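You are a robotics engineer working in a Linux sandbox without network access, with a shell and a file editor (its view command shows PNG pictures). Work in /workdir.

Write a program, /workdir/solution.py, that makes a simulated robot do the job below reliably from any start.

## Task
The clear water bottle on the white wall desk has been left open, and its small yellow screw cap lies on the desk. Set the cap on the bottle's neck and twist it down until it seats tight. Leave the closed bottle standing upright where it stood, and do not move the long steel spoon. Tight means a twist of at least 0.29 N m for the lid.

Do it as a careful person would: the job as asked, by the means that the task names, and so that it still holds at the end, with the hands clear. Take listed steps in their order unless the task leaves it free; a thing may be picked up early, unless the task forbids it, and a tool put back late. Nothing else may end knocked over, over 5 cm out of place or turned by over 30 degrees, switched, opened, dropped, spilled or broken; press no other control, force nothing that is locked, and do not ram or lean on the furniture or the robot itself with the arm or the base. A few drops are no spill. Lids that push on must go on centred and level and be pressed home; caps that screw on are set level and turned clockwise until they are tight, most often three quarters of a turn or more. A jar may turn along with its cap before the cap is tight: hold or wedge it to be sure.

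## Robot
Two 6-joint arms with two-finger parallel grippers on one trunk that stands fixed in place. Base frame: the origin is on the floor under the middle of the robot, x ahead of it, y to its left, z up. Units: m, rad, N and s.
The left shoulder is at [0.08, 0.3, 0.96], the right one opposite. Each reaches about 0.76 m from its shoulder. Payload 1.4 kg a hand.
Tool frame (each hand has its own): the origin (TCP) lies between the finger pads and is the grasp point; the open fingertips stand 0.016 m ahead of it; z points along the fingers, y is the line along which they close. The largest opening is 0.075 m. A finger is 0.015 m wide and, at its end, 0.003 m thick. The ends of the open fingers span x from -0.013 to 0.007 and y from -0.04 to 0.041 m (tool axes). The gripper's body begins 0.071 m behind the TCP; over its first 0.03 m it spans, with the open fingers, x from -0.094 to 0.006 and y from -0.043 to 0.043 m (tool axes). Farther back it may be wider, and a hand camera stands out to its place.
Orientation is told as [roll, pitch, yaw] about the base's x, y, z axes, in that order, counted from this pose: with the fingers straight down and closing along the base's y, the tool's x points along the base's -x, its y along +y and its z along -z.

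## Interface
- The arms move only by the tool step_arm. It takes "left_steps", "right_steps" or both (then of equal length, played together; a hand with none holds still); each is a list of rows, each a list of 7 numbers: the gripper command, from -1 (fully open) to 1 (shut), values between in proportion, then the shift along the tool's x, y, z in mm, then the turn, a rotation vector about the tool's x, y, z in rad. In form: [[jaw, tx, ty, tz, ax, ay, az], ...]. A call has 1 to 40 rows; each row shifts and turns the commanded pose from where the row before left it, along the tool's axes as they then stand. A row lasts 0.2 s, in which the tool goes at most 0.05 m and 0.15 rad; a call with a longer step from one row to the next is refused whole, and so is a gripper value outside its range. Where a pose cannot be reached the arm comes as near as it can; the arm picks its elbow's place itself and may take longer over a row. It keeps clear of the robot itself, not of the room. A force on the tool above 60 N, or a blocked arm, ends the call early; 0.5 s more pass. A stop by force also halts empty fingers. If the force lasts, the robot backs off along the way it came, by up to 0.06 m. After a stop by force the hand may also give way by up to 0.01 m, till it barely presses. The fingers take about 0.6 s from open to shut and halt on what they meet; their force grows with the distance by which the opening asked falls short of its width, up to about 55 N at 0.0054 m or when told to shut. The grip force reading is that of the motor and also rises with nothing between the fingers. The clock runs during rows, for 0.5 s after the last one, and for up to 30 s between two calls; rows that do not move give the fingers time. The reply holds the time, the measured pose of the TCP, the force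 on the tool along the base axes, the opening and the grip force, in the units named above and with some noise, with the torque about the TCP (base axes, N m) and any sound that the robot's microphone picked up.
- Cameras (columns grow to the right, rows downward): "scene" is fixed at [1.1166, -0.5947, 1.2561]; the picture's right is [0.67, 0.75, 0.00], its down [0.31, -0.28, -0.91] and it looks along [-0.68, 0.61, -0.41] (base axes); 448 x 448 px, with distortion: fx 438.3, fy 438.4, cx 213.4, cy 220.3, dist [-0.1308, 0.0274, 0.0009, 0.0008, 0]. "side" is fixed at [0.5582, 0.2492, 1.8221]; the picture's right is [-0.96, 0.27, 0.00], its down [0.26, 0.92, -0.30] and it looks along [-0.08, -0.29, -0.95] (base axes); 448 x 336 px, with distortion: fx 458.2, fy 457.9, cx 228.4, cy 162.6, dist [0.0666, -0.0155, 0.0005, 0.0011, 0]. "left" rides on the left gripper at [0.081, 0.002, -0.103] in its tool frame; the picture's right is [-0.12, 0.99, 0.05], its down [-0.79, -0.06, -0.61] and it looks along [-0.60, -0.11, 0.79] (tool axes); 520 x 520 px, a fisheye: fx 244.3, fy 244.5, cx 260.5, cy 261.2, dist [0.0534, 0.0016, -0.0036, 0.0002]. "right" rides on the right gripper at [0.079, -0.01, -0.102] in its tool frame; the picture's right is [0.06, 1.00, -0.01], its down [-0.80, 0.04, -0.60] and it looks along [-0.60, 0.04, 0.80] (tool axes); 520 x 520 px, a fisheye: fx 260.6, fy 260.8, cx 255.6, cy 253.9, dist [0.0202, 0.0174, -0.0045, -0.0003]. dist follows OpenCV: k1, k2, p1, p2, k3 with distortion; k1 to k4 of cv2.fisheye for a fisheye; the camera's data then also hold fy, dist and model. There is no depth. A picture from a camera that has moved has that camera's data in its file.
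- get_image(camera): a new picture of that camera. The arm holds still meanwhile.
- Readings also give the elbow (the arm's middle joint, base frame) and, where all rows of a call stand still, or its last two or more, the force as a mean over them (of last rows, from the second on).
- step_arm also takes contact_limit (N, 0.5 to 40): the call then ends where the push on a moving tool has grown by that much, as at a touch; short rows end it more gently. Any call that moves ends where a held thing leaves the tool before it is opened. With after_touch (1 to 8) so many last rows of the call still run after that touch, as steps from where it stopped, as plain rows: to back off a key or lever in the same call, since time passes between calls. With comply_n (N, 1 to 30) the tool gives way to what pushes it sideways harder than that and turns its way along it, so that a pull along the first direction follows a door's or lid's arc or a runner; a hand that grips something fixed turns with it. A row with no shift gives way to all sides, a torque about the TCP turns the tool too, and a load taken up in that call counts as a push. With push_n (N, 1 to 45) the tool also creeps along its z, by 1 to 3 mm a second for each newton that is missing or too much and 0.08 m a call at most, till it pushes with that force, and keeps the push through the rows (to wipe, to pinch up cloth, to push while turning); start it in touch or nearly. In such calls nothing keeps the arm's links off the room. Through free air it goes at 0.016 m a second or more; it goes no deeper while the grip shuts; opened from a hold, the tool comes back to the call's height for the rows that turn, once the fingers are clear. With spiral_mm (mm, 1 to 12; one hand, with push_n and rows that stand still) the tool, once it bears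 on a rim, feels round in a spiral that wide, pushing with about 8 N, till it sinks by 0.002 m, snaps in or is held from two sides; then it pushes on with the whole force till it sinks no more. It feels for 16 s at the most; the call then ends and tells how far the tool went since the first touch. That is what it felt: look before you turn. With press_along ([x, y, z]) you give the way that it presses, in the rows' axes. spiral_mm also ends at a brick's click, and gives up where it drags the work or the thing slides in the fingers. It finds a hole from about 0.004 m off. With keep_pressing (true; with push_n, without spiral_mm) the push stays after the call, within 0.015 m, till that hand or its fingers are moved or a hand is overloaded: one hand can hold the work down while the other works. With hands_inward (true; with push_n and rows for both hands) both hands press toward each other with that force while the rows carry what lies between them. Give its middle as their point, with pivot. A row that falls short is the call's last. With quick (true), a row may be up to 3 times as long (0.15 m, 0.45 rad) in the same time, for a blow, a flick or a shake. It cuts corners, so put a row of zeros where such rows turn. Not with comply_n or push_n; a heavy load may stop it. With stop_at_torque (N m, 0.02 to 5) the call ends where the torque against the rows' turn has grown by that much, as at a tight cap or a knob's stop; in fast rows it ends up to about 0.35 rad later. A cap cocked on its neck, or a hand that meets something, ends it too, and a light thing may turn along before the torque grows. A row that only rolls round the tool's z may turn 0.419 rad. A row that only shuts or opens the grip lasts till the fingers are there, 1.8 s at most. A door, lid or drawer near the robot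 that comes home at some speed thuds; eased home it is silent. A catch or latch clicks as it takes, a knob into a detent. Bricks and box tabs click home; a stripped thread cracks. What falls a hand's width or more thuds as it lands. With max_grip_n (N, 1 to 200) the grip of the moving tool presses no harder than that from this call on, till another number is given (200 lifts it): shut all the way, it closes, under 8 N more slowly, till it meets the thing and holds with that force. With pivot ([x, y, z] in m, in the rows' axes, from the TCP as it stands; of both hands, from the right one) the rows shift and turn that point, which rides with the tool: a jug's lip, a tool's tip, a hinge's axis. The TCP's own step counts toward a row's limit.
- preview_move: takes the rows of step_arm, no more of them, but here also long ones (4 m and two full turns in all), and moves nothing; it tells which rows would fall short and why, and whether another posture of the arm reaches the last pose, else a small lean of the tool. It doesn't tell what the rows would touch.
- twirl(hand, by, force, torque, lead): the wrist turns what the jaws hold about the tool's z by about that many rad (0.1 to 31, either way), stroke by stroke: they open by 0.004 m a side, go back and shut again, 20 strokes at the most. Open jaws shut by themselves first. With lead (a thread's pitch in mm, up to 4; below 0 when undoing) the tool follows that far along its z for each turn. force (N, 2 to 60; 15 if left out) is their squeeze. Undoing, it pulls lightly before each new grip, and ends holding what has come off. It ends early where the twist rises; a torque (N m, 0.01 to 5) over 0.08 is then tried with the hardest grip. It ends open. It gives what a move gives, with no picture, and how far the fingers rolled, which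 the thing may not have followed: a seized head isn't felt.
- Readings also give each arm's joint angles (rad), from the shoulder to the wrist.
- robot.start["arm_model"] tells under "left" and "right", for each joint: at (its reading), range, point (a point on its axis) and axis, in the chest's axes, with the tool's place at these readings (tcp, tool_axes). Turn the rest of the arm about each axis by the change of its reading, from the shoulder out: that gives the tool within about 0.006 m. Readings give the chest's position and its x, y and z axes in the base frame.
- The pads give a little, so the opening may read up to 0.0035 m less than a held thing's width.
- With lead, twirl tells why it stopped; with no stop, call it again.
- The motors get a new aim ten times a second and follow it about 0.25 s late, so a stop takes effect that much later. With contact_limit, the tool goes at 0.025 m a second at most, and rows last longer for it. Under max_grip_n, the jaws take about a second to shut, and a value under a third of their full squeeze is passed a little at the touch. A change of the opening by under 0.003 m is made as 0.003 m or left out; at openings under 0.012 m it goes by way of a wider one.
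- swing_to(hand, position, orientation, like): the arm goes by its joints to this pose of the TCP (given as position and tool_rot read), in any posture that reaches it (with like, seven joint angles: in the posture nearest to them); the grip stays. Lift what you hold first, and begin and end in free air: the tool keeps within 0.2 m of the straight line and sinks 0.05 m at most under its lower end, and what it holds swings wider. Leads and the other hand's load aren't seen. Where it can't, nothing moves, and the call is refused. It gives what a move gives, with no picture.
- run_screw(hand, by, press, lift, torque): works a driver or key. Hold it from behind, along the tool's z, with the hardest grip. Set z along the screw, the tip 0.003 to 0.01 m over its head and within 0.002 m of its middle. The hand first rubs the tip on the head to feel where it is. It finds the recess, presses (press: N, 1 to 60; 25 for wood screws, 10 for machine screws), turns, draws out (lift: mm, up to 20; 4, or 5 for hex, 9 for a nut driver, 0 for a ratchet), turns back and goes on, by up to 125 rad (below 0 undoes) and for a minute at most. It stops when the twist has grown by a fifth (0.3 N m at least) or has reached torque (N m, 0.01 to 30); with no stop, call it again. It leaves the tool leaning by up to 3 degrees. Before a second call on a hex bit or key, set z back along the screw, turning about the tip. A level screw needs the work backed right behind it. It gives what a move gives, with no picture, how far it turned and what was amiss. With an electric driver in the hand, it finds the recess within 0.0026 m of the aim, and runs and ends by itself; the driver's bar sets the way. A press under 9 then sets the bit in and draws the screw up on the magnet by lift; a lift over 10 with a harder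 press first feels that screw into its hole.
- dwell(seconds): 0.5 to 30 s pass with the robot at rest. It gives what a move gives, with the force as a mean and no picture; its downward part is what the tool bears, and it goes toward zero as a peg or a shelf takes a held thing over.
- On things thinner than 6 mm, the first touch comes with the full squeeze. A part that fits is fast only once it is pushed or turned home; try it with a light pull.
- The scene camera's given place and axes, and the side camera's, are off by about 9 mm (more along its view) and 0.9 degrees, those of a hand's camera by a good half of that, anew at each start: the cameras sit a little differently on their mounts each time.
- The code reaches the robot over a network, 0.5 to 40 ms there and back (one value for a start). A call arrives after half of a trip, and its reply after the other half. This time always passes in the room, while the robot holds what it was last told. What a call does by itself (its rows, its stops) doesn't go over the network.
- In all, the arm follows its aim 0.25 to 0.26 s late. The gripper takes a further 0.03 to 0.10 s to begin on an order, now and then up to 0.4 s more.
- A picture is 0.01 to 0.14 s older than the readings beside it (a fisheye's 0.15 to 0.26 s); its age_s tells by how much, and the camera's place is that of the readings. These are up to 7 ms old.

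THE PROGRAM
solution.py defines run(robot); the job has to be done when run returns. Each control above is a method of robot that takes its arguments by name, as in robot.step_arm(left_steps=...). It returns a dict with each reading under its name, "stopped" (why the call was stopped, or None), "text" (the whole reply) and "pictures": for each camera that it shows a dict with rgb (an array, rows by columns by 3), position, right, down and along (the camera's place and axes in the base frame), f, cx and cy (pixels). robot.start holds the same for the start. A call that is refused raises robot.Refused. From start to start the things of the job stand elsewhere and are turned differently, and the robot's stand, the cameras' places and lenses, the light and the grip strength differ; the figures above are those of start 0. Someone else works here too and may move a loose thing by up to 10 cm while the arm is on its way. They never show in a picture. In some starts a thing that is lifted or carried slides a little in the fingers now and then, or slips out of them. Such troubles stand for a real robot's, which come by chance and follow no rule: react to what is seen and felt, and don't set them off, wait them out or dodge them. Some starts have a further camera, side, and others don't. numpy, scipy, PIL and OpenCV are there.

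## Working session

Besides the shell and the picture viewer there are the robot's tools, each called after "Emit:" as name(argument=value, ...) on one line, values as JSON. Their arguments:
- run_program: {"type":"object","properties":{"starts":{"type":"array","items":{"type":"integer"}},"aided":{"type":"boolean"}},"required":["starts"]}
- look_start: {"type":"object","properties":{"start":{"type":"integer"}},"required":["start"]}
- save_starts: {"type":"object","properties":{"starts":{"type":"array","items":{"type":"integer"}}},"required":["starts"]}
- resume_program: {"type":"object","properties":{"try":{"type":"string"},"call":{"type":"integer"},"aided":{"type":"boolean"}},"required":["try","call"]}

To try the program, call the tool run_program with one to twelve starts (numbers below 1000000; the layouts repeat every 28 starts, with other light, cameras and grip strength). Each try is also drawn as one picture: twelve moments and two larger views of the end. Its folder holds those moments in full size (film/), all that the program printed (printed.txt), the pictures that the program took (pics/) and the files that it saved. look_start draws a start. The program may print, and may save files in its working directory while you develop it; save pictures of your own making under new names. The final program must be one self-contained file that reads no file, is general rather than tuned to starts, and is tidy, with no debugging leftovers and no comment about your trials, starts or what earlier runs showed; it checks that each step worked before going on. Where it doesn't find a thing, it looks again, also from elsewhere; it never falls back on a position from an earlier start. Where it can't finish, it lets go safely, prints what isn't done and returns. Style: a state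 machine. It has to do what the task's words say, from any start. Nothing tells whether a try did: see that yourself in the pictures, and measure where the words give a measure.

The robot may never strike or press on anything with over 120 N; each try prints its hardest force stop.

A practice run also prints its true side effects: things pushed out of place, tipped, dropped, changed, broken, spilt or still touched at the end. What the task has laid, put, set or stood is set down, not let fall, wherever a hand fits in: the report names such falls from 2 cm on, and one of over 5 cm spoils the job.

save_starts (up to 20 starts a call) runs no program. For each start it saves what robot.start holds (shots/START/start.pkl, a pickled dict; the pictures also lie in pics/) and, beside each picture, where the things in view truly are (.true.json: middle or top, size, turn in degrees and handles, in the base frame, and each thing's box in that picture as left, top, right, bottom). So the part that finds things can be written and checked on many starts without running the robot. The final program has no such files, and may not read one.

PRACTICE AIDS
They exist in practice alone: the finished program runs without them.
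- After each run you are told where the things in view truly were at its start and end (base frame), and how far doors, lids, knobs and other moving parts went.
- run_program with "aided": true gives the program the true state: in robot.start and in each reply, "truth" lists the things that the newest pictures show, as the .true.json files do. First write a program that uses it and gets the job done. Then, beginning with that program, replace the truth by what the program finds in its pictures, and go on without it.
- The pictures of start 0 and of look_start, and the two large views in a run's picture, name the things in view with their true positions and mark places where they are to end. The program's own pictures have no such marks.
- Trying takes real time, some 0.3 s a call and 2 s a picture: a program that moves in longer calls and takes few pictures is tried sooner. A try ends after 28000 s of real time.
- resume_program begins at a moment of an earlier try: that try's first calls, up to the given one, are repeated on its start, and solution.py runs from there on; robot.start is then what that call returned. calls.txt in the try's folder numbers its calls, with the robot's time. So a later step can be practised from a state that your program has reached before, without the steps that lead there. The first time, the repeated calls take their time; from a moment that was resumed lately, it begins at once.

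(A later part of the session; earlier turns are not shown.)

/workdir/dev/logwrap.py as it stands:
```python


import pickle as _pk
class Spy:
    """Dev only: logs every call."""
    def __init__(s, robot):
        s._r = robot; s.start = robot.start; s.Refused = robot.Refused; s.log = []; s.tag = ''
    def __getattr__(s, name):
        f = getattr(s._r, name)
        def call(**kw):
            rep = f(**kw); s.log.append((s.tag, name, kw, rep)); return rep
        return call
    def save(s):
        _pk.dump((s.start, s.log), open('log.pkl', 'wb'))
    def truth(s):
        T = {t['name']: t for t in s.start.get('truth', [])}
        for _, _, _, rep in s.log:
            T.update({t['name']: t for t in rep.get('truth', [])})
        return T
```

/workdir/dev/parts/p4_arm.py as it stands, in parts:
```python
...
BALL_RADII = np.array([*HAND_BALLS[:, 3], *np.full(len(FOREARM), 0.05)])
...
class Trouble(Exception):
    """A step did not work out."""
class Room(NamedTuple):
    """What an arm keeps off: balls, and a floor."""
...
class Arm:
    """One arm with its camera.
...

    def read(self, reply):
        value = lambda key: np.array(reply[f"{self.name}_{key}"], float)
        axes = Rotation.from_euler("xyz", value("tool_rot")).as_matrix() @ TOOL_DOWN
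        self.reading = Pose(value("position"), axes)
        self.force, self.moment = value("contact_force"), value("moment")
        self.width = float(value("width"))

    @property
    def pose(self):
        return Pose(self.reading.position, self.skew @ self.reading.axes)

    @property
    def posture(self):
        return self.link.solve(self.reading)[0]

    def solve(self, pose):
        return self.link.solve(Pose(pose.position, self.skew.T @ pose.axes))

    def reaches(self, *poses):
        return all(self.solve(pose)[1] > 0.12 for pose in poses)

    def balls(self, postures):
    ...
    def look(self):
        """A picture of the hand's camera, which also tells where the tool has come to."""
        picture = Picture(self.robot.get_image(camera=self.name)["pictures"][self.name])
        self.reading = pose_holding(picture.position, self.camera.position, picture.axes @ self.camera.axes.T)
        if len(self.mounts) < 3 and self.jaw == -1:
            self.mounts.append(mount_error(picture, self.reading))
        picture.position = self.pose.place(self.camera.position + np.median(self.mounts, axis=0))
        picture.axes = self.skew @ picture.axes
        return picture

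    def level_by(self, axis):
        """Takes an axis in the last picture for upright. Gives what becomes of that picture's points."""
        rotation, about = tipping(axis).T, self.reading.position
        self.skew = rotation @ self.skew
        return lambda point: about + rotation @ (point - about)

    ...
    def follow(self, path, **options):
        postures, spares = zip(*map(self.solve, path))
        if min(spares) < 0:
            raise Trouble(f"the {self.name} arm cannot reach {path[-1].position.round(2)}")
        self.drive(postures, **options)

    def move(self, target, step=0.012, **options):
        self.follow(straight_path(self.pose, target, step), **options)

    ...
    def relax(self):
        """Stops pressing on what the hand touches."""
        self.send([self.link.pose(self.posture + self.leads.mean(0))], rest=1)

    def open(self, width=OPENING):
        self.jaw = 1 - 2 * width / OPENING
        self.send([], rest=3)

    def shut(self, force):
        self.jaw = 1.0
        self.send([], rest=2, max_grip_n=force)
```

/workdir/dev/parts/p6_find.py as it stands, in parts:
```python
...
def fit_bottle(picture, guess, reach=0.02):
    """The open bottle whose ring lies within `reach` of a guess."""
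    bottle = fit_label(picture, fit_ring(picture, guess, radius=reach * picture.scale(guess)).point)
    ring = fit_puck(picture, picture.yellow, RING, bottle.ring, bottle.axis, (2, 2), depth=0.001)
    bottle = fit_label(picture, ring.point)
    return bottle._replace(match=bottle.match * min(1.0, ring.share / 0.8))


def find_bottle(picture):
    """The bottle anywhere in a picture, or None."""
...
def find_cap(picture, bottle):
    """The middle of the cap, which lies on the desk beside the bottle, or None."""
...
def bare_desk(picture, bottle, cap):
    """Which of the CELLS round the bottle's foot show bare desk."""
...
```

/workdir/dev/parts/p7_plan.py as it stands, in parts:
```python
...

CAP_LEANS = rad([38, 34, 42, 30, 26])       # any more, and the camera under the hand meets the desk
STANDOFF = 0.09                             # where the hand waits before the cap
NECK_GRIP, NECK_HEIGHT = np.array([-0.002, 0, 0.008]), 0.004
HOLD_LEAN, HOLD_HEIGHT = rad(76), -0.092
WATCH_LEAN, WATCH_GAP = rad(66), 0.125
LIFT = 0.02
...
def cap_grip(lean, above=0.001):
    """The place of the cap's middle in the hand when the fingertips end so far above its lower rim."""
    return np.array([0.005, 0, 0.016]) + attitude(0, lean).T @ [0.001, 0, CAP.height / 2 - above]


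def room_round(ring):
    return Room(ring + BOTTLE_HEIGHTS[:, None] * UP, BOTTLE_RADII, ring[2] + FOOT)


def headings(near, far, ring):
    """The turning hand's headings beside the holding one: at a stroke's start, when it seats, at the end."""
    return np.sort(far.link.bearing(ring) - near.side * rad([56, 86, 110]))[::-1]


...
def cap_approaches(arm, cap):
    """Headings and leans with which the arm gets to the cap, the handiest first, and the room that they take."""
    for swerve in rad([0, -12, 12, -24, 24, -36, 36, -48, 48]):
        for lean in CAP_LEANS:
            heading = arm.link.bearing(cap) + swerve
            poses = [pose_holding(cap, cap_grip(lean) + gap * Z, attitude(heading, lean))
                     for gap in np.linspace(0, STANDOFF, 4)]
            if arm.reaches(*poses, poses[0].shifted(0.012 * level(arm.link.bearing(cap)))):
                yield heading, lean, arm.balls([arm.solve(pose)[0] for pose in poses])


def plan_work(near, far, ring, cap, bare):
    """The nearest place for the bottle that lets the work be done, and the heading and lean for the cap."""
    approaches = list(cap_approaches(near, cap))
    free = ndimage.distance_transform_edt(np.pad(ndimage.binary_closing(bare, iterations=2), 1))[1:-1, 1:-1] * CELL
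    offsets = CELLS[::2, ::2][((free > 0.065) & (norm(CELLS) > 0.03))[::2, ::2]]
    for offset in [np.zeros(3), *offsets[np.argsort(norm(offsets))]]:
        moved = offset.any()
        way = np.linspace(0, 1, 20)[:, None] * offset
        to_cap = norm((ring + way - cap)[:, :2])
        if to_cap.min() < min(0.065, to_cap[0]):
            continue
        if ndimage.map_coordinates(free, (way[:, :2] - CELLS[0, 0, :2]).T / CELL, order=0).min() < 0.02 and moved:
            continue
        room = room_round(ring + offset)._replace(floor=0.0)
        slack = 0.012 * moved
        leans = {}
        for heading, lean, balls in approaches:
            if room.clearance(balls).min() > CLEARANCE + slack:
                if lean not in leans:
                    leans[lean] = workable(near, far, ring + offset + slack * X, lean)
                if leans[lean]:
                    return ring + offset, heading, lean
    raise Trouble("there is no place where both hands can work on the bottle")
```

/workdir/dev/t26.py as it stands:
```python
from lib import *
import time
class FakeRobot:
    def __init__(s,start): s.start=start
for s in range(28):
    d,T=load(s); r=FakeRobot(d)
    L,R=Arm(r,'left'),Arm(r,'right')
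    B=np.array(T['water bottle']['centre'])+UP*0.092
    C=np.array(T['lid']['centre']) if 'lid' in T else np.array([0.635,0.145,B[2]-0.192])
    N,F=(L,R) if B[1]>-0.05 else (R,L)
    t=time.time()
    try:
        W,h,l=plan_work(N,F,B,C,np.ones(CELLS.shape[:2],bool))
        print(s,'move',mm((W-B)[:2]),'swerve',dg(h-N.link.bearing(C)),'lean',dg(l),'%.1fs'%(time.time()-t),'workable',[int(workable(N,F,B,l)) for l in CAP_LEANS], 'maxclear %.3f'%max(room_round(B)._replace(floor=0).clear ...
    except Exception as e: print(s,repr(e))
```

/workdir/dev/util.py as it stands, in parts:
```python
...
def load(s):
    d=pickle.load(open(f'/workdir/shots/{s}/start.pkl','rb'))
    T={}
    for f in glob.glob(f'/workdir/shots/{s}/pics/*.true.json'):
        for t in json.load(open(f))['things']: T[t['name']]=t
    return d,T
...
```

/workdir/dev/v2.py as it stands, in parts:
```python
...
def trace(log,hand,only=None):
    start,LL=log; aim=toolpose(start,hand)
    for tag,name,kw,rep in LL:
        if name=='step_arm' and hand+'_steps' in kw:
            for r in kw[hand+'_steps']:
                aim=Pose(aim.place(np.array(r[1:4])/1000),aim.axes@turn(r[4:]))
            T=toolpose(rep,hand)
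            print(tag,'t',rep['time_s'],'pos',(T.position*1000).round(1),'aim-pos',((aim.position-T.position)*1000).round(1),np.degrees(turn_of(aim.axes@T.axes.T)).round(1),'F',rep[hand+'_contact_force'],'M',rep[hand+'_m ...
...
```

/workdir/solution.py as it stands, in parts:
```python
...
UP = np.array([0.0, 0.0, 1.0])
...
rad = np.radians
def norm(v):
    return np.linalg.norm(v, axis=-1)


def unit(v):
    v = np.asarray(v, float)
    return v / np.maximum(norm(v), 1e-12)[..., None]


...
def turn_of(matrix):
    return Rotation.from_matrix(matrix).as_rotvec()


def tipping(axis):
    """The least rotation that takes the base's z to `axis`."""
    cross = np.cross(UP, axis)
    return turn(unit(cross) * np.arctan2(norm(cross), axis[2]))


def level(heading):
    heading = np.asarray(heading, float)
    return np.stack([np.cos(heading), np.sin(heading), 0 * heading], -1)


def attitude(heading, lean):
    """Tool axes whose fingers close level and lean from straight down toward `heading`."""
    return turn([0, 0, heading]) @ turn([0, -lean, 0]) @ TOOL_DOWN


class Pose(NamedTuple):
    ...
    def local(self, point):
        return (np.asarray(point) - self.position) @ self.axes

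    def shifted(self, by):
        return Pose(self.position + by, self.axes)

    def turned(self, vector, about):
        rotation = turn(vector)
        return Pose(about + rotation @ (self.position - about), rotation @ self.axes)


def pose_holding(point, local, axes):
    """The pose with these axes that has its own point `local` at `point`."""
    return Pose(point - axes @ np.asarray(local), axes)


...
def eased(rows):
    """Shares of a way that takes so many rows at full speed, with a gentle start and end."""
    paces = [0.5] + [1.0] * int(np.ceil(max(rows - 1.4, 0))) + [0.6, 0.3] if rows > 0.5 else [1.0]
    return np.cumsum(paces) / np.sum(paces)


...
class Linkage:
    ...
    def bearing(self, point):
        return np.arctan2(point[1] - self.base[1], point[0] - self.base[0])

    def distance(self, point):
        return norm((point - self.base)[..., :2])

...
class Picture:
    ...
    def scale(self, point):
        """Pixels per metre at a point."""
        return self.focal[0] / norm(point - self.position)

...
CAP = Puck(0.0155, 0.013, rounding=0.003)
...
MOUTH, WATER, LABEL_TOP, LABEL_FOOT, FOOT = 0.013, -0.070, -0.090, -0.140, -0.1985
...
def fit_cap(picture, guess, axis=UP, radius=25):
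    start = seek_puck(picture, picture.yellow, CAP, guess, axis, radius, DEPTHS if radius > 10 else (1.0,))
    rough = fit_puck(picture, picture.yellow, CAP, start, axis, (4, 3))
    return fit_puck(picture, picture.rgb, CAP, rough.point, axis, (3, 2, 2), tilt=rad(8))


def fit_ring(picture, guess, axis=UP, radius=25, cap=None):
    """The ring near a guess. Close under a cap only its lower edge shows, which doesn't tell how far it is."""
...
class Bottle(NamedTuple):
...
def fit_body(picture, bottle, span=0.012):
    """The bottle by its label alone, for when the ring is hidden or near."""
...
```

```bash
cd /workdir/dev; python - <<'E'
s=open('parts/p7_plan.py').read()
s=s.replace('''CAP_LEANS = rad([38, 34, 42, 30, 26])       # any more, and the camera under the hand meets the desk
''','''CAP_LEANS = rad([38, 34, 42, 30, 26, 45, 48])
''')
s=s.replace('''            if arm.reaches(*poses, poses[0].shifted(0.012 * level(arm.link.bearing(cap)))):
''','''            camera_clear = poses[0].place(arm.lens)[2] > cap[2] + 0.016
            if camera_clear and arm.reaches(*poses, poses[0].shifted(0.008 * level(arm.link.bearing(cap)))):
''')
s=s.replace('''        slack = 0.012 * moved
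''','''        slack = 0.015 * moved
''')
s+='''

def least_lean(arm, poses_at, least):
    """The smallest lean with which the arm reaches all of `poses_at(lean)`."""
    for lean in np.arange(least, rad(80), rad(2)):
        if arm.reaches(*poses_at(lean)):
            return lean
    raise Trouble(f"the bottle is out of the {arm.name} arm's reach")
'''
open('parts/p7_plan.py','w').write(s)
s=open('parts/p4_arm.py').read()
s=s.replace('''self.pose.place(self.camera.position + np.median(self.mounts, axis=0))''','self.pose.place(self.lens)')
s=s.replace('''    @property
    def posture(self):''','''    @property
    def lens(self):
        """Where the camera truly sits in the hand."""
        return self.camera.position + np.median(self.mounts, axis=0)

    @property
    def posture(self):''')
open('parts/p4_arm.py','w').write(s)
E
cat > parts/p8_job.py <<'E'


# ------------------------------------------------------------------ the job

# where the left hand looks over the desk from (the right one: mirrored): position, heading and lean
LOOKOUTS = [([0.37, 0.27, 1.08], rad(-20), rad(38)), ([0.36, 0.11, 1.08], rad(0), rad(28)),
            ([0.38, 0.38, 1.08], rad(-38), rad(28))]
NARROW = 0.048              # the opening round cap and neck
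ON_RIM, SET_ON, SCREWED_ON = MOUTH + CAP.height / 2, 0.0128, 0.010      # the cap's middle over the ring
TIGHT = 0.45                # N m over the twist that the running thread and the joints' friction show


def nearer(guess, seen, eye):
    """A better guess: a picture tells the direction well and the distance roughly."""
    return eye + unit(seen - eye) * (norm(seen - eye) + norm(guess - eye)) / 2


class Job:
    """The state machine: each state does a step, checks it and gives the next state."""

    def __init__(self, robot):
        self.near, self.far = Arm(robot, "left"), Arm(robot, "right")
        self.ring = self.cap = self.bare = None     # as the near hand sees them
        self.stood = None                           # where the ring was before the bottle was moved
        self.capped = self.tight = False
        self.turned, self.twists = 0.0, []

    # -- helpers

    def room(self, arm):
        other = self.far if arm is self.near else self.near
        balls = other.balls(other.posture)
        if self.ring is None:
            return Room(balls, BALL_RADII, 0.0)
        bottle = room_round(self.ring)
        return Room(np.vstack([balls, bottle.middles]), np.hstack([BALL_RADII, bottle.radii]), bottle.floor + 0.02)

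    def swing(self, arm, pose):
        arm.swing(pose, self.room(arm))

    def go_to_lookout(self, arm, number=0):
        position, heading, lean = LOOKOUTS[number]
        self.swing(arm, Pose(np.array(position) * [1, arm.side, 1], attitude(heading * arm.side, lean)))

    def close_in(self, arm, locate, point, local, axes, gaps, tolerance):
        """Brings the hand's point `local` to a thing, along the fingers and looking again at each gap."""
        for gap in gaps:
            arm.move(pose_holding(point, local + gap * Z, axes))
            point = locate(arm.look(), point)
        for _ in range(5):
            arm.move(pose_holding(point, local, axes), step=0.006)
            point = locate(arm.look(), point)
            miss = arm.pose.place(local) - point
            D('  miss', mm(miss))  #D
            if np.all(np.abs(miss) < tolerance):
                return point
        raise Trouble(f"the {arm.name} hand does not get to its grip")

    def see_cap(self, picture, guess, reach=0.012):
        cap = fit_cap(picture, guess, radius=reach * picture.scale(guess))
        D('  cap', mm(cap.point - guess), round(cap.share, 2), dg(cap.axis[:2]))  #D
        if cap.share < 0.5 or norm(cap.point - guess) > 2 * reach:
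            raise Trouble("the cap is not where it was")
        return cap.point

    def see_ring(self, picture, guess, reach=0.012):
        if self.capped:
            return self.see_cap(picture, guess + SCREWED_ON * UP, reach) - SCREWED_ON * UP
        ring = fit_ring(picture, guess, radius=reach * picture.scale(guess))
        D('  ring', mm(ring.point - guess), round(ring.share, 2))  #D
        if ring.share < 0.5:
            raise Trouble("the bottle is not where it was")
        return nearer(guess, ring.point, picture.position)

    def carry_bottle(self, goal):
        """Takes the bottle by its top, carries it low over the desk without turning it and stands it down."""
        arm, heading = self.near, self.near.link.bearing((self.ring + goal) / 2)
        height = SCREWED_ON if self.capped else NECK_HEIGHT
        at = lambda ring, lean, gap=0.0: pose_holding(ring + height * UP, NECK_GRIP + gap * Z, attitude(heading, lean))
        lean = least_lean(arm, lambda lean: [at(ring + [0.008, 0, 1.5 * LIFT], lean, gap)
                                             for ring in (self.ring, goal) for gap in (0, STANDOFF)], rad(32))
        D('carry', mm(goal - self.ring), dg(lean))  #D
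        self.swing(arm, at(self.ring, lean, STANDOFF))
        ring = self.see_ring(arm.look(), self.ring, 0.025)
        axes = attitude(heading, lean)
        ring = self.close_in(arm, self.see_ring, ring, NECK_GRIP + axes.T @ (-height * UP), axes, (0.04, 0.015), 0.003)
        self.ring = ring
        if self.stood is None:
            self.stood = ring
        arm.shut(35)
        D('  width', arm.width)  #D
        if not 0.02 < arm.width < 0.036:
            raise Trouble("the fingers missed the bottle's neck")
        held = arm.pose.local(self.see_ring(arm.look(), ring))
        goal = np.array([*goal[:2], ring[2]])
        for place in (ring, goal):
            arm.move(pose_holding(place + (LIFT + 0.004) * UP, held, axes), free=False)
            self.ring = self.see_ring(arm.look(), arm.pose.place(held))
            held = arm.pose.local(self.ring)
            D('  carried', mm(self.ring - place), arm.force, self.tr())  #D
        for depth in (0.006, 0.014, 0.022):
            arm.move(pose_holding(goal - depth * UP, held, axes), step=0.005, free=False)
            D('  down', mm(arm.pose.place(held) - goal), arm.force, self.tr())  #D
            if arm.pose.place(held)[2] > goal[2] - depth + 0.005:
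                break
        self.ring = arm.pose.place(held)
        arm.relax()
        arm.open()
        arm.move(arm.pose.shifted(-STANDOFF * axes[:, 2]))

    def gauge(self):
        """Where the held cap is from the ring, as both hands see it."""
        weights, pulls = np.zeros((3, 3)), np.zeros(3)
        offset = None
        for arm in (self.near, self.far):
            picture = arm.look()
            if arm is self.near:
                cap = fit_cap(picture, arm.pose.place(self.held), radius=8)
                ring = fit_ring(picture, self.ring, radius=12, cap=cap)
                self.held = arm.pose.local(nearer(arm.pose.place(self.held), cap.point, picture.position))
                point, guess = nearer(self.ring, ring.point, picture.position), self.ring
                offset = arm.pose.place(self.held) - point
                capn = cap  #D
            else:
                cap = fit_cap(picture, self.far_ring + offset, radius=8)
                ring = fit_ring(picture, self.far_ring, radius=5, cap=cap)
                point = self.far_ring = eye_depth(self.far_ring, ring.point, picture.position)
            ray = unit(cap.point - picture.position)
            across = np.eye(3) - np.outer(ray, ray)
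            weights += across
            pulls += across @ (picture.position - point)
            D('   ', arm.name, mm(across @ (picture.position - point)), round(cap.share, 2), round(ring.share, 2), dg(cap.axis[:2]))  #D
        offset = np.linalg.solve(weights, pulls)
        self.ring = self.near.pose.place(self.held) - offset
        D('  gauge', mm(offset), self.tr())  #D
        return offset

    # -- states

    def rise(self):
        for arm in (self.near, self.far):
            position = arm.pose.position
            arm.move(Pose(position + 0.13 * UP, attitude(arm.link.bearing(position), rad(10))), step=0.025)
        return self.survey

    def survey(self):
        sightings = []

        def look_from(arm, number):
            self.go_to_lookout(arm, number)
            picture = arm.look()
            bottle = find_bottle(picture)
            if bottle is not None:
                cap = None if self.capped else find_cap(picture, bottle)
                aside = None if cap is None else (cap - bottle.ring) @ tipping(bottle.axis)
                sightings.append((bottle, norm(bottle.ring - picture.position), aside, bare_desk(picture, bottle, cap)))
                D(' sight', arm.name, number, mm(bottle.ring), round(bottle.match, 2), None if cap is None else mm(aside))  #D

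        for arm in (self.near, self.far):
            look_from(arm, 0)
        if sightings:
            self.near, self.far = sorted((self.near, self.far), key=lambda arm: arm.link.distance(sightings[0][0].ring))
        for arm in (self.near, self.far):
            for number in range(1, len(LOOKOUTS)):
                look_from(arm, number)
            asides = [aside for _, _, aside, _ in sightings if aside is not None]
            if asides or sightings and self.capped:
                break
            self.go_to_lookout(arm)
        else:
            raise Trouble("the cap is not to be seen" if sightings else "the bottle is not to be seen")
        self.ring = min(sightings, key=lambda sighting: sighting[1])[0].ring
        self.cap = self.ring + np.median(asides, axis=0) if asides else None
        self.bare = np.any([bare for *_, bare in sightings], axis=0)
        self.surveyed = self.ring
        return self.study

    def study(self):
        arm, heading = self.near, self.near.link.bearing(self.ring)
        view = lambda lean: [pose_holding(self.ring, 0.135 * Z, attitude(heading, lean))]
        self.swing(arm, view(least_lean(arm, view, rad(32)))[0])
        picture = arm.look()
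        bottle = fit_bottle(picture, self.ring, 0.04)
        D(' study', mm(bottle.ring - self.ring), round(bottle.match, 2), dg(bottle.axis[:2]), self.tr())  #D
        if bottle.match < 0.4:
            raise Trouble("the bottle is not where it was")
        cap = find_cap(picture, bottle)
        levelled = arm.level_by(bottle.axis)
        ring = levelled(bottle.ring)
        if self.stood is None:
            self.cap = self.cap + ring - self.ring
            self.surveyed = ring
        if cap is not None:
            D('  cap', mm(levelled(cap) - self.cap))  #D
            self.cap = levelled(cap)
        self.ring = ring
        return self.plan

    def plan(self):
        bare = ndimage.shift(self.bare, (self.surveyed - self.ring)[:2] / CELL, order=0)
        self.place, self.heading, self.lean = plan_work(self.near, self.far, self.ring, self.cap, bare)
        D(' plan', mm(self.ring), mm(self.cap), mm(self.place - self.ring), dg(self.heading - self.near.link.bearing(self.cap)), dg(self.lean))  #D
        return self.shift_bottle if norm(self.place - self.ring) > 0 else self.pick_cap

    def shift_bottle(self):
        self.carry_bottle(self.place)
        return self.study

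    def pick_cap(self):
        arm, axes, grip = self.near, attitude(self.heading, self.lean), cap_grip(self.lean)
        self.swing(arm, pose_holding(self.cap, grip + STANDOFF * Z, axes))
        self.cap = self.see_cap(arm.look(), self.cap, 0.025)
        arm.open(NARROW)
        self.cap = self.close_in(arm, self.see_cap, self.cap, grip, axes, (0.035, 0.012), [0.002, 0.002, 0.0015])
        arm.shut(25)
        self.held = arm.pose.local(self.cap)
        arm.move(arm.pose.shifted(-STANDOFF * axes[:, 2]))
        D('  width', arm.width)  #D
        if not 0.026 < arm.width < 0.035:
            raise Trouble("the fingers missed the cap")
        self.held = arm.pose.local(self.see_cap(arm.look(), arm.pose.place(self.held), 0.006))
        D('  held', mm(self.held - grip))  #D
        return self.seat_cap

    def seat_cap(self):
        near, far = self.near, self.far
        axes = attitude(headings(near, far, self.ring)[1], self.lean)
        over = lambda height: pose_holding(self.ring + height * UP, self.held, axes)
        self.swing(near, over(0.04).shifted(-0.05 * axes[:, 2]))
        picture = near.look()
        ring = fit_ring(picture, self.ring, radius=30, cap=fit_cap(picture, near.pose.place(self.held), radius=8))
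        D('  ring', mm(ring.point - self.ring), round(ring.share, 2))  #D
        if ring.share < 0.5:
            raise Trouble("the bottle is not where it was")
        self.ring = nearer(self.ring, ring.point, picture.position)
        self.swing(far, pose_holding(self.ring + 0.01 * UP, WATCH_GAP * Z, attitude(far.link.bearing(self.ring), WATCH_LEAN)))
        bottle = fit_bottle(far.look(), self.ring, 0.035)
        D('  far', mm(bottle.ring - self.ring), round(bottle.match, 2), dg(bottle.axis[:2]))  #D
        if bottle.match < 0.4:
            raise Trouble("the bottle is not where it was")
        self.far_ring = far.level_by(bottle.axis)(bottle.ring)
        near.move(over(ON_RIM + 0.012))
        self.gauge()
        for attempt in range(6):
            for _ in range(4):
                near.move(over(ON_RIM + 0.004), step=0.004)
                if norm(self.gauge()[:2]) < 0.001:
                    break
            near.move(over(SET_ON - 0.004), step=0.003, free=False)
            offset = self.gauge()
            if offset[2] < SET_ON + 0.002 and norm(offset[:2]) < 0.002:
                self.capped = True
                return self.hold_bottle
            near.move(over(ON_RIM + 0.008), step=0.004)
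        raise Trouble("the cap does not go onto the neck")

    def hold_bottle(self):
        arm = self.far
        axes = attitude(arm.link.bearing(self.far_ring), HOLD_LEAN)

        def see_body(picture, guess):
            bottle = fit_body(picture, Bottle(guess - HOLD_HEIGHT * UP, UP))
            D('  body', mm(bottle.at(HOLD_HEIGHT) - guess), round(bottle.match, 2), dg(bottle.axis[:2]))  #D
            if bottle.match < 0.35:
                raise Trouble("the bottle is not where it was")
            return bottle.at(HOLD_HEIGHT)

        self.close_in(arm, see_body, self.far_ring + HOLD_HEIGHT * UP, np.zeros(3), axes, (0.11, 0.06, 0.03), 0.004)
        arm.shut(35)
        D('  width', arm.width, self.tr())  #D
        if not 0.05 < arm.width < 0.068:
            raise Trouble("the fingers missed the bottle")
        return self.twist

    def twist(self):
        arm = self.near
        start, middle = arm.pose, arm.pose.place(self.held)
        heading = np.arctan2(start.axes[1, 2], start.axes[0, 2])
        angles = np.arange(0, heading - headings(arm, self.far, self.ring)[2], rad(4)) + rad(4)
        out = []  #D
        for angle in angles:
            arm.follow([start.turned(-part * UP, middle).shifted(-0.004 * UP) for part in (angle - rad(2), angle)],
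                       rest=0, free=False)
            twist = (arm.moment + np.cross(arm.pose.position - middle, arm.force))[2]
            self.twists.append(twist)
            out.append('%.2f' % twist)  #D
            if twist > np.percentile(self.twists, 40) + TIGHT:
                self.tight = True
                break
        self.turned -= turn_of(arm.pose.axes @ start.axes.T)[2]
        D('  twist', *out, dg(self.turned), mm(arm.pose.place(self.held) - middle), arm.width, self.tr())  #D
        arm.relax()
        arm.open(NARROW)
        if self.tight:
            return self.let_go
        if self.turned > rad(700):
            raise Trouble("the cap does not get tight")
        return self.regrip

    def regrip(self):
        arm, grip = self.near, cap_grip(self.lean, 0.002)
        first = headings(arm, self.far, self.ring)[0]
        cap = self.see_cap(arm.look(), arm.pose.place(self.held), 0.006)
        heading = np.arctan2(arm.pose.axes[1, 2], arm.pose.axes[0, 2])
        arm.follow([pose_holding(cap, grip, attitude(heading + (first - heading) * share, self.lean))
                    for share in eased(10)])
        cap = self.see_cap(arm.look(), cap, 0.008)
        cap = self.close_in(arm, lambda p, g: self.see_cap(p, g, 0.006), cap, grip, attitude(first, self.lean), (), 0.002)
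        arm.shut(45)
        self.held = arm.pose.local(cap)
        self.ring = cap - SCREWED_ON * UP
        if not 0.027 < arm.width < 0.035:
            raise Trouble("the fingers missed the cap")
        return self.twist

    def let_go(self):
        self.near.open()
        self.near.move(self.near.pose.shifted(0.02 * UP - 0.07 * self.near.pose.axes[:, 2]))
        self.far.relax()
        self.far.open()
        self.far.move(self.far.pose.shifted(-0.11 * level(self.far.link.bearing(self.ring))))
        self.go_to_lookout(self.far)
        return self.put_back if self.stood is not None else self.leave

    def put_back(self):
        self.carry_bottle(self.stood)
        return self.leave

    def leave(self):
        self.go_to_lookout(self.near)
        self.near.look()
        return None


def eye_depth(guess, seen, eye):
    return eye + unit(seen - eye) * norm(guess - eye)


def run(robot):
    robot = Spy(robot)  #D
    job = Job(robot)
    Job.tr = lambda self: truth_line(robot)  #D
    state = job.rise
    try:
        while state:
            robot.tag = state.__name__; D(state.__name__)  #D
            state = state()
    except Trouble as trouble:
        print("Not done:", trouble)
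    finally:  #D
        robot.save()  #D
E
cat >> logwrap.py <<'E'
def mm(v): return np.round(np.asarray(v)*1000,1).tolist()
def dg(v): return np.round(np.degrees(v),1).tolist()
def D(*a):
    with open('trace.txt','a') as f: print(*a,file=f)
def truth_line(robot):
    T=robot.truth()
    if 'lid' not in T or 'water bottle' not in T: return ''
    l,b=T['lid'],T['water bottle']; d=np.array(l['centre'])-b['centre']
    return 'T: b%s t%s y%s | lid%s t%s y%s'%(mm(b['centre']),b.get('tilt'),b.get('yaw'),mm(d-[0,0,0.0925]),l.get('tilt'),l.get('yaw'))
E
cat > build.sh <<'E'
#!/bin/bash
cd /workdir/dev
if [ "$1" = final ]; then cat parts/p*.py | grep -v '#D$' > ../solution.py
else cat parts/p*.py logwrap.py > ../solution.py; fi
python -m py_compile ../solution.py && wc -l ../solution.py
E
chmod +x build.sh; ./build.sh; python t26.py | head -3; python -c "
from util import *
d,T=load(0); print(T['lid'],T['water bottle'])"
```

```text
1178 ../solution.py
0 move [0.0, 0.0] swerve 0.0 lean 42.0 0.0s workable [1, 1, 1, 1, 1, 1, 1] maxclear 0.061
1 move [-130.0, 80.0] swerve 24.0 lean 45.0 0.6s workable [0, 0, 0, 0, 0, 0, 0] maxclear 0.042
2 move [0.0, 0.0] swerve 0.0 lean 30.0 0.0s workable [1, 1, 1, 1, 1, 1, 1] maxclear 0.041
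{'name': 'lid', 'centre': [0.656, 0.016, 0.743], 'size': [0.032, 0.032, 0.013], 'yaw': -51.0, 'tilt': 0, 'foot_top_z': [0.737, 0.75], 'box': [124, 326, 142, 342]} {'name': 'water bottle', 'centre': [0.511, 0.193, 0.843], 'size': [0.064, 0.064, 0.213], 'yaw': 108.0, 'tilt': 0, 'foot_top_z': [0.737, 0.95], 'box': [108, 250, 232, 452]}
```

Emit:
run_program(starts=[3,17], aided=true)

```text
start 3: the program ran to its end; ended at 144 s after 97 calls; force stops 0; side effects: desk water is still touched; picture: runs/011_start3/film.png
truly, at the start (base frame, m): water bottle middle [0.553, 0.21, 0.84], turned -153.0 degrees; long spoon middle [0.742, -0.057, 0.735], turned 34.0 degrees; lid middle [0.603, 0.087, 0.74], turned -46.0 degrees
truly, at the end (base frame, m): water bottle middle [0.553, 0.21, 0.84], turned -154.0 degrees; long spoon middle [0.742, -0.057, 0.735], turned 34.0 degrees; lid middle [0.554, 0.21, 0.946], turned 164.0 degrees; clear tub middle [0.935, 0.122, 0.751], turned -47.0 degrees
truly, parts that move: cardboard box left flap turns from -90 (shut) to 60 (open) degrees: 33.6 at the start, 33.6 to 33.6 on the way, 33.6 at the end; hamper lid turns from 0 (shut) to 60 (open) degrees: -0 at the start, -0 to -0 on the way, -0 at the end
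Not done: the cap is not where it was

start 17: the program ran to its end; ended at 223 s after 186 calls; force stops 0; side effects: desk water is still touched; desk water/cap is still touched; picture: runs/011_start17/film.png
truly, at the start (base frame, m): water bottle middle [0.478, 0.3, 0.849], turned -83.0 degrees; long spoon middle [0.71, -0.03, 0.745], turned 40.0 degrees; lid middle [0.559, 0.1, 0.749], turned -40.0 degrees
truly, at the end (base frame, m): water bottle middle [0.479, 0.299, 0.85], turned -83.0 degrees; long spoon middle [0.71, -0.03, 0.745], turned 40.0 degrees; lid middle [0.482, 0.301, 0.954], turned 60.0 degrees
truly, parts that move: hamper lid turns from 0 (shut) to 60 (open) degrees: -0 at the start, -0 to -0 on the way, -0 at the end; cardboard box left flap turns from -90 (shut) to 60 (open) degrees: 59.6 at the start, 59.6 to 59.6 on the way, 59.6 at the end
Not done: the cap is not where it was
```

```bash
cd /workdir; cat runs/011_start3/trace.txt; cat runs/011_start17/trace.txt
```

```text
rise
survey
 sight left 0 [566.6, 203.7, 943.7] 0.7 [46.1, -126.3, -192.3]
 sight right 0 [559.0, 222.8, 924.7] 0.55 [51.4, -128.1, -190.9]
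 sight left 1 [566.0, 195.5, 944.0] 0.72 [43.1, -124.3, -191.7]
 sight left 2 [560.5, 206.3, 932.2] 0.74 [43.2, -124.4, -191.1]
study
 study [-5.7, 3.4, -2.0] 0.7 [-3.0, -0.7] T: b[553.0, 210.0, 840.0] t0 y-153.0 | lid[50.0, -123.0, -192.5] t0 y-46.0
  cap [0.3, 1.8, -1.8]
plan
 plan [554.7, 205.7, 938.5] [599.6, 82.1, 745.3] [0.0, 0.0, 0.0] 48.0 45.0
pick_cap
  cap [0.7, -6.6, -0.2] 1.0 [1.4, -0.1]
  cap [0.5, 4.0, 2.1] 1.0 [2.3, 0.4]
  cap [1.7, 1.2, -0.1] 0.88 [0.9, -0.8]
  cap [-0.8, 0.6, 0.4] 0.78 [-0.1, -0.4]
  miss [0.6, -2.4, 0.4]
  cap [-0.6, -0.6, 0.5] 0.88 [-0.7, -0.8]
  miss [2.5, -0.3, -0.3]
  cap [-0.4, -1.3, 0.2] 0.85 [-0.2, -1.0]
  miss [2.3, -0.5, -0.2]
  cap [-0.2, -0.3, -0.1] 0.77 [0.8, -0.8]
  miss [1.7, 0.1, 0.2]
  width 0.0306
  cap [-0.2, 3.6, -0.4] 0.86 [3.7, -1.0]
  held [-0.5, -0.3, 0.8]
seat_cap
  ring [4.3, 1.4, -0.7] 0.92
  far [-4.2, 18.1, 20.0] 0.58 [-3.2, 0.2]
    left [8.0, 0.6, 35.4] 0.75 0.97 [-0.1, -0.8]
    right [-0.4, -2.9, 36.4] 0.78 1.0 [0.5, -2.9]
  gauge [4.5, 3.4, 36.5] T: b[553.0, 210.0, 840.0] t0 y-153.0 | lid[4.0, 4.0, 35.5] t2 y-112.0
    left [2.5, -2.8, 24.4] 0.77 0.99 [0.6, -0.5]
    right [0.8, -1.5, 25.7] 0.83 0.95 [0.2, -0.3]
  gauge [0.8, -1.3, 25.3] T: b[553.0, 210.0, 840.0] t0 y-153.0 | lid[0.0, -1.0, 25.5] t1 y-112.0
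    left [2.1, -3.5, 23.4] 0.82 0.97 [0.7, -0.3]
    right [-0.5, -0.4, 25.0] 0.8 0.97 [0.8, -1.0]
  gauge [-1.0, -0.9, 24.5] T: b[553.0, 210.0, 840.0] t0 y-153.0 | lid[-1.0, -1.0, 24.5] t2 y-112.0
    left [2.9, -2.2, 22.2] 0.79 0.99 [0.3, -0.6]
    right [0.5, -0.9, 23.2] 0.79 0.95 [1.2, -0.2]
  gauge [0.8, -0.4, 22.9] T: b[553.0, 210.0, 840.0] t0 y-153.0 | lid[0.0, 0.0, 22.5] t2 y-112.0
    left [1.5, -1.3, 12.6] 0.84 0.88 [-0.0, -0.7]
    right [0.3, 0.1, 13.9] 0.76 1.0 [-0.5, -0.5]
  gauge [0.1, -0.1, 13.4] T: b[553.0, 210.0, 840.0] t1 y-153.0 | lid[1.0, 0.0, 14.5] t1 y-112.0
hold_bottle
  body [-3.5, 2.9, 4.3] 0.83 [0.0, 0.0]
  body [-2.2, -1.0, 0.1] 0.81 [0.6, -0.5]
  body [-1.6, -0.7, 0.1] 0.8 [0.0, 0.0]
  body [-1.3, -1.9, -0.5] 0.78 [0.6, -0.5]
  miss [1.6, 2.2, 1.4]
  width 0.0607 T: b[553.0, 210.0, 840.0] t1 y-153.0 | lid[1.0, 0.0, 14.5] t1 y-112.0
twist
  twist 0.09 0.12 0.12 0.18 0.09 0.07 0.15 27.6 [0.0, -0.0, -2.8] 0.0306 T: b[552.0, 210.0, 840.0] t1 y-153.0 | lid[2.0, 0.0, 13.5] t1 y-139.0
regrip
  cap [1.7, 1.0, -0.1] 0.99 [-0.7, 0.1]
  cap [7.1, -2.6, 3.3] 0.67 [0.9, -0.1]
  cap [-11.5, 1.1, 0.9] 0.67 [0.8, -1.0]
  miss [11.5, -1.4, 0.0]
  cap [2.3, -0.2, 0.2] 0.62 [-0.2, -1.0]
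  miss [-1.6, 1.0, -0.1]
twist
  twist 0.03 0.08 0.08 0.07 0.12 0.10 0.16 0.10 0.10 0.16 0.23 0.12 0.07 0.11 83.1 [1.2, 0.8, -5.6] 0.0304 T: b[553.0, 210.0, 840.0] t1 y-154.0 | lid[1.0, 0.0, 13.5] t1 y164.0
regrip
  cap [0.4, 0.1, 0.3] 0.9 [-1.1, -0.1]
  cap [14.7, -2.5, 2.9] 0.66 [0.8, -0.3]
  cap [-17.2, 1.9, 0.8] 0.68 [0.2, -1.1]
rise
survey
 sight left 0 [481.0, 297.9, 946.7] 0.81 [92.4, -192.7, -193.0]
 sight left 1 [460.2, 287.0, 937.6] 0.71 [92.8, -193.3, -192.0]
 sight left 2 [484.9, 309.8, 948.9] 0.72 [92.6, -185.1, -191.7]
study
 study [2.8, 0.0, 3.8] 0.8 [-2.8, 2.8] T: b[478.0, 300.0, 849.0] t0 y-83.0 | lid[81.0, -200.0, -192.5] t0 y-40.0
  cap [-1.0, 1.9, 0.1]
plan
 plan [478.4, 303.2, 947.1] [570.0, 112.4, 755.3] [0.0, 0.0, 0.0] 0.0 38.0
pick_cap
  cap [-7.6, -16.1, -3.4] 1.0 [0.1, 1.6]
  cap [-3.0, -1.9, 2.8] 1.0 [1.9, 1.7]
  cap [-1.4, 0.4, 0.7] 1.0 [2.7, 1.0]
  cap [0.8, 1.8, -0.1] 1.0 [3.0, 0.7]
  miss [-2.1, 0.1, 1.6]
  cap [-0.3, -0.2, -0.3] 1.0 [3.3, 0.5]
  miss [-2.1, 0.0, 1.6]
  cap [0.4, 0.1, -0.3] 0.99 [3.1, 0.7]
  miss [-2.3, 0.2, 1.6]
  cap [0.4, 0.1, -0.1] 1.0 [3.2, 0.7]
  miss [-2.4, 0.1, 1.7]
  cap [-0.2, 1.0, -0.2] 0.99 [3.6, 0.7]
  miss [-2.0, 0.0, 1.4]
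  width 0.0306
  cap [-1.0, -3.2, 2.6] 1.0 [0.6, 2.1]
  held [7.9, -0.9, -6.4]
seat_cap
  ring [-2.5, -1.0, 0.4] 0.97
  far [4.7, 12.1, 4.2] 0.48 [-1.5, 1.3]
    left [12.3, 2.4, 30.5] 0.96 0.93 [1.8, -1.2]
    right [4.6, -3.1, 33.7] 0.73 1.0 [-1.9, -1.9]
  gauge [8.8, 4.5, 32.8] T: b[478.0, 300.0, 849.0] t0 y-83.0 | lid[8.0, 3.0, 32.5] t1 y-51.0
    left [9.1, 0.7, 23.6] 0.95 0.95 [2.0, -0.8]
    right [5.7, -2.6, 25.3] 0.68 1.0 [0.3, -0.9]
  gauge [7.9, 1.4, 24.6] T: b[478.0, 300.0, 849.0] t0 y-83.0 | lid[8.0, 0.0, 25.5] t1 y-51.0
    left [7.9, -0.4, 22.3] 0.97 0.9 [2.9, -0.3]
    right [5.7, -2.5, 24.1] 0.63 0.99 [0.5, 0.2]
  gauge [7.0, 0.1, 23.4] T: b[478.0, 300.0, 849.0] t0 y-83.0 | lid[6.0, -1.0, 23.5] t1 y-51.0
    left [6.5, -2.8, 21.5] 0.85 0.95 [2.8, -0.3]
    right [3.4, -1.1, 23.7] 0.63 0.97 [0.9, -0.1]
  gauge [3.4, -0.8, 23.2] T: b[478.0, 300.0, 849.0] t0 y-83.0 | lid[3.0, -1.0, 23.5] t1 y-52.0
    left [5.2, -4.0, 19.3] 0.97 0.92 [4.8, 0.3]
    right [1.1, 0.3, 22.4] 0.63 1.0 [1.5, 0.1]
  gauge [0.1, -0.9, 21.9] T: b[478.0, 300.0, 849.0] t0 y-83.0 | lid[0.0, -1.0, 22.5] t2 y-52.0
    left [5.2, -1.8, 17.9] 0.95 0.79 [2.2, -0.5]
    right [3.7, -1.2, 20.2] 0.71 0.97 [1.4, -0.6]
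  gauge [3.6, -0.8, 19.4] T: b[481.0, 299.0, 850.0] t1 y-83.0 | lid[5.0, -1.0, 20.5] t0 y-52.0
    left [8.3, -1.3, 23.6] 0.85 0.93 [3.6, -0.2]
    right [5.4, -2.5, 25.5] 0.66 1.0 [0.7, -1.5]
  gauge [6.5, -0.2, 24.9] T: b[478.0, 300.0, 849.0] t0 y-83.0 | lid[6.0, -1.0, 25.5] t2 y-52.0
    left [5.4, -3.8, 19.4] 0.9 0.92 [5.4, 0.5]
    right [1.3, 0.2, 22.7] 0.62 1.0 [1.8, -0.0]
  gauge [0.5, -0.7, 22.1] T: b[478.0, 300.0, 849.0] t0 y-83.0 | lid[0.0, -1.0, 22.5] t2 y-51.0
    left [3.3, -1.9, 11.2] 0.85 0.85 [3.4, 1.5]
    right [1.1, 0.5, 9.3] 0.67 0.37 [-2.4, -4.5]
  gauge [1.0, -0.6, 10.6] T: b[477.0, 299.0, 849.0] t1 y-83.0 | lid[2.0, 1.0, 14.5] t1 y-51.0
hold_bottle
  body [-3.3, 0.3, 7.2] 0.68 [0.0, 0.0]
  body [-0.8, -2.3, -0.4] 0.74 [-0.4, 0.2]
  body [1.8, -2.6, 0.1] 0.75 [0.0, 0.0]
  body [0.9, -1.2, 0.3] 0.7 [0.4, -0.2]
  miss [-1.8, 2.0, -0.3]
  width 0.0612 T: b[477.0, 299.0, 849.0] t1 y-83.0 | lid[2.0, 0.0, 14.5] t1 y-52.0
twist
  twist 0.13 0.05 0.06 0.07 0.04 0.06 0.02 27.1 [-1.2, 0.4, -2.0] 0.0306 T: b[477.0, 299.0, 849.0] t1 y-83.0 | lid[1.0, 1.0, 14.5] t1 y-79.0
regrip
  cap [-1.4, -1.5, -0.5] 0.96 [3.5, -0.7]
  cap [2.8, -2.7, 2.6] 0.9 [1.4, 1.5]
  cap [-0.1, -0.7, -0.4] 0.96 [1.6, 1.4]
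  miss [0.4, 2.5, -1.5]
  cap [-0.2, 0.1, 0.2] 0.89 [1.0, 1.4]
  miss [-1.0, -3.3, -0.7]
  cap [-0.5, 2.8, 0.4] 0.93 [1.8, 1.3]
  miss [1.0, -2.6, 0.4]
  cap [0.9, 0.1, -0.8] 0.93 [1.8, 1.3]
  miss [-1.2, 0.2, -0.3]
twist
  twist 0.07 0.12 0.06 0.06 0.13 0.04 0.14 0.11 0.07 0.08 0.15 0.08 0.09 0.11 82.5 [-2.4, 2.5, -3.2] 0.0309 T: b[477.0, 299.0, 849.0] t1 y-83.0 | lid[1.0, 1.0, 13.5] t1 y-132.0
regrip
  cap [-0.7, -1.3, -0.2] 1.0 [3.5, -0.7]
  cap [2.7, -5.2, 3.3] 0.93 [1.0, 0.7]
  cap [-1.4, -0.4, -0.1] 0.93 [1.7, 0.8]
  miss [1.9, 0.7, -0.2]
twist
  twist 0.13 0.11 0.06 0.11 0.10 0.11 0.15 0.17 0.11 0.11 0.15 0.13 0.11 0.06 137.3 [-2.1, 4.6, -2.9] 0.0306 T: b[477.0, 299.0, 849.0] t1 y-83.0 | lid[1.0, 1.0, 12.5] t1 y174.0
regrip
  cap [0.9, -1.6, -0.5] 0.99 [3.3, -0.6]
  cap [4.7, -4.1, 2.6] 0.9 [0.7, 1.3]
  cap [-1.8, -0.5, -0.0] 0.86 [0.6, 0.9]
  miss [1.7, -0.9, -0.2]
twist
  twist 0.07 0.09 0.05 0.13 0.15 0.10 0.11 0.07 0.10 0.12 0.08 0.17 0.13 0.09 191.6 [-4.7, 3.2, -3.4] 0.0306 T: b[476.0, 300.0, 849.0] t0 y-83.0 | lid[0.0, 0.0, 12.5] t1 y121.0
regrip
  cap [1.0, -1.2, -0.2] 0.93 [2.2, -0.5]
  cap [7.9, -3.1, 1.8] 0.86 [-0.4, 2.5]
  cap [-4.0, -0.9, 0.7] 0.84 [0.7, 1.8]
  miss [2.5, 0.1, -2.2]
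  cap [-0.8, 2.2, 0.5] 0.81 [0.3, 1.0]
  miss [0.3, -2.9, -1.5]
  cap [-0.1, 0.6, 0.2] 0.89 [0.7, 1.2]
  miss [0.4, -2.7, -1.2]
  cap [0.8, 0.5, -0.1] 0.86 [0.5, 1.6]
  miss [-0.7, -1.2, -0.0]
twist
  twist 0.07 0.08 0.16 0.10 0.12 0.17 0.08 0.07 0.14 0.15 0.09 0.08 0.09 0.14 246.3 [-3.8, 2.2, -3.7] 0.0306 T: b[476.0, 300.0, 849.0] t0 y-82.0 | lid[0.0, 0.0, 11.5] t1 y66.0
regrip
  cap [-0.4, 0.0, 0.0] 0.99 [2.2, -1.0]
  cap [15.8, -3.3, 1.9] 0.86 [0.3, 3.3]
```

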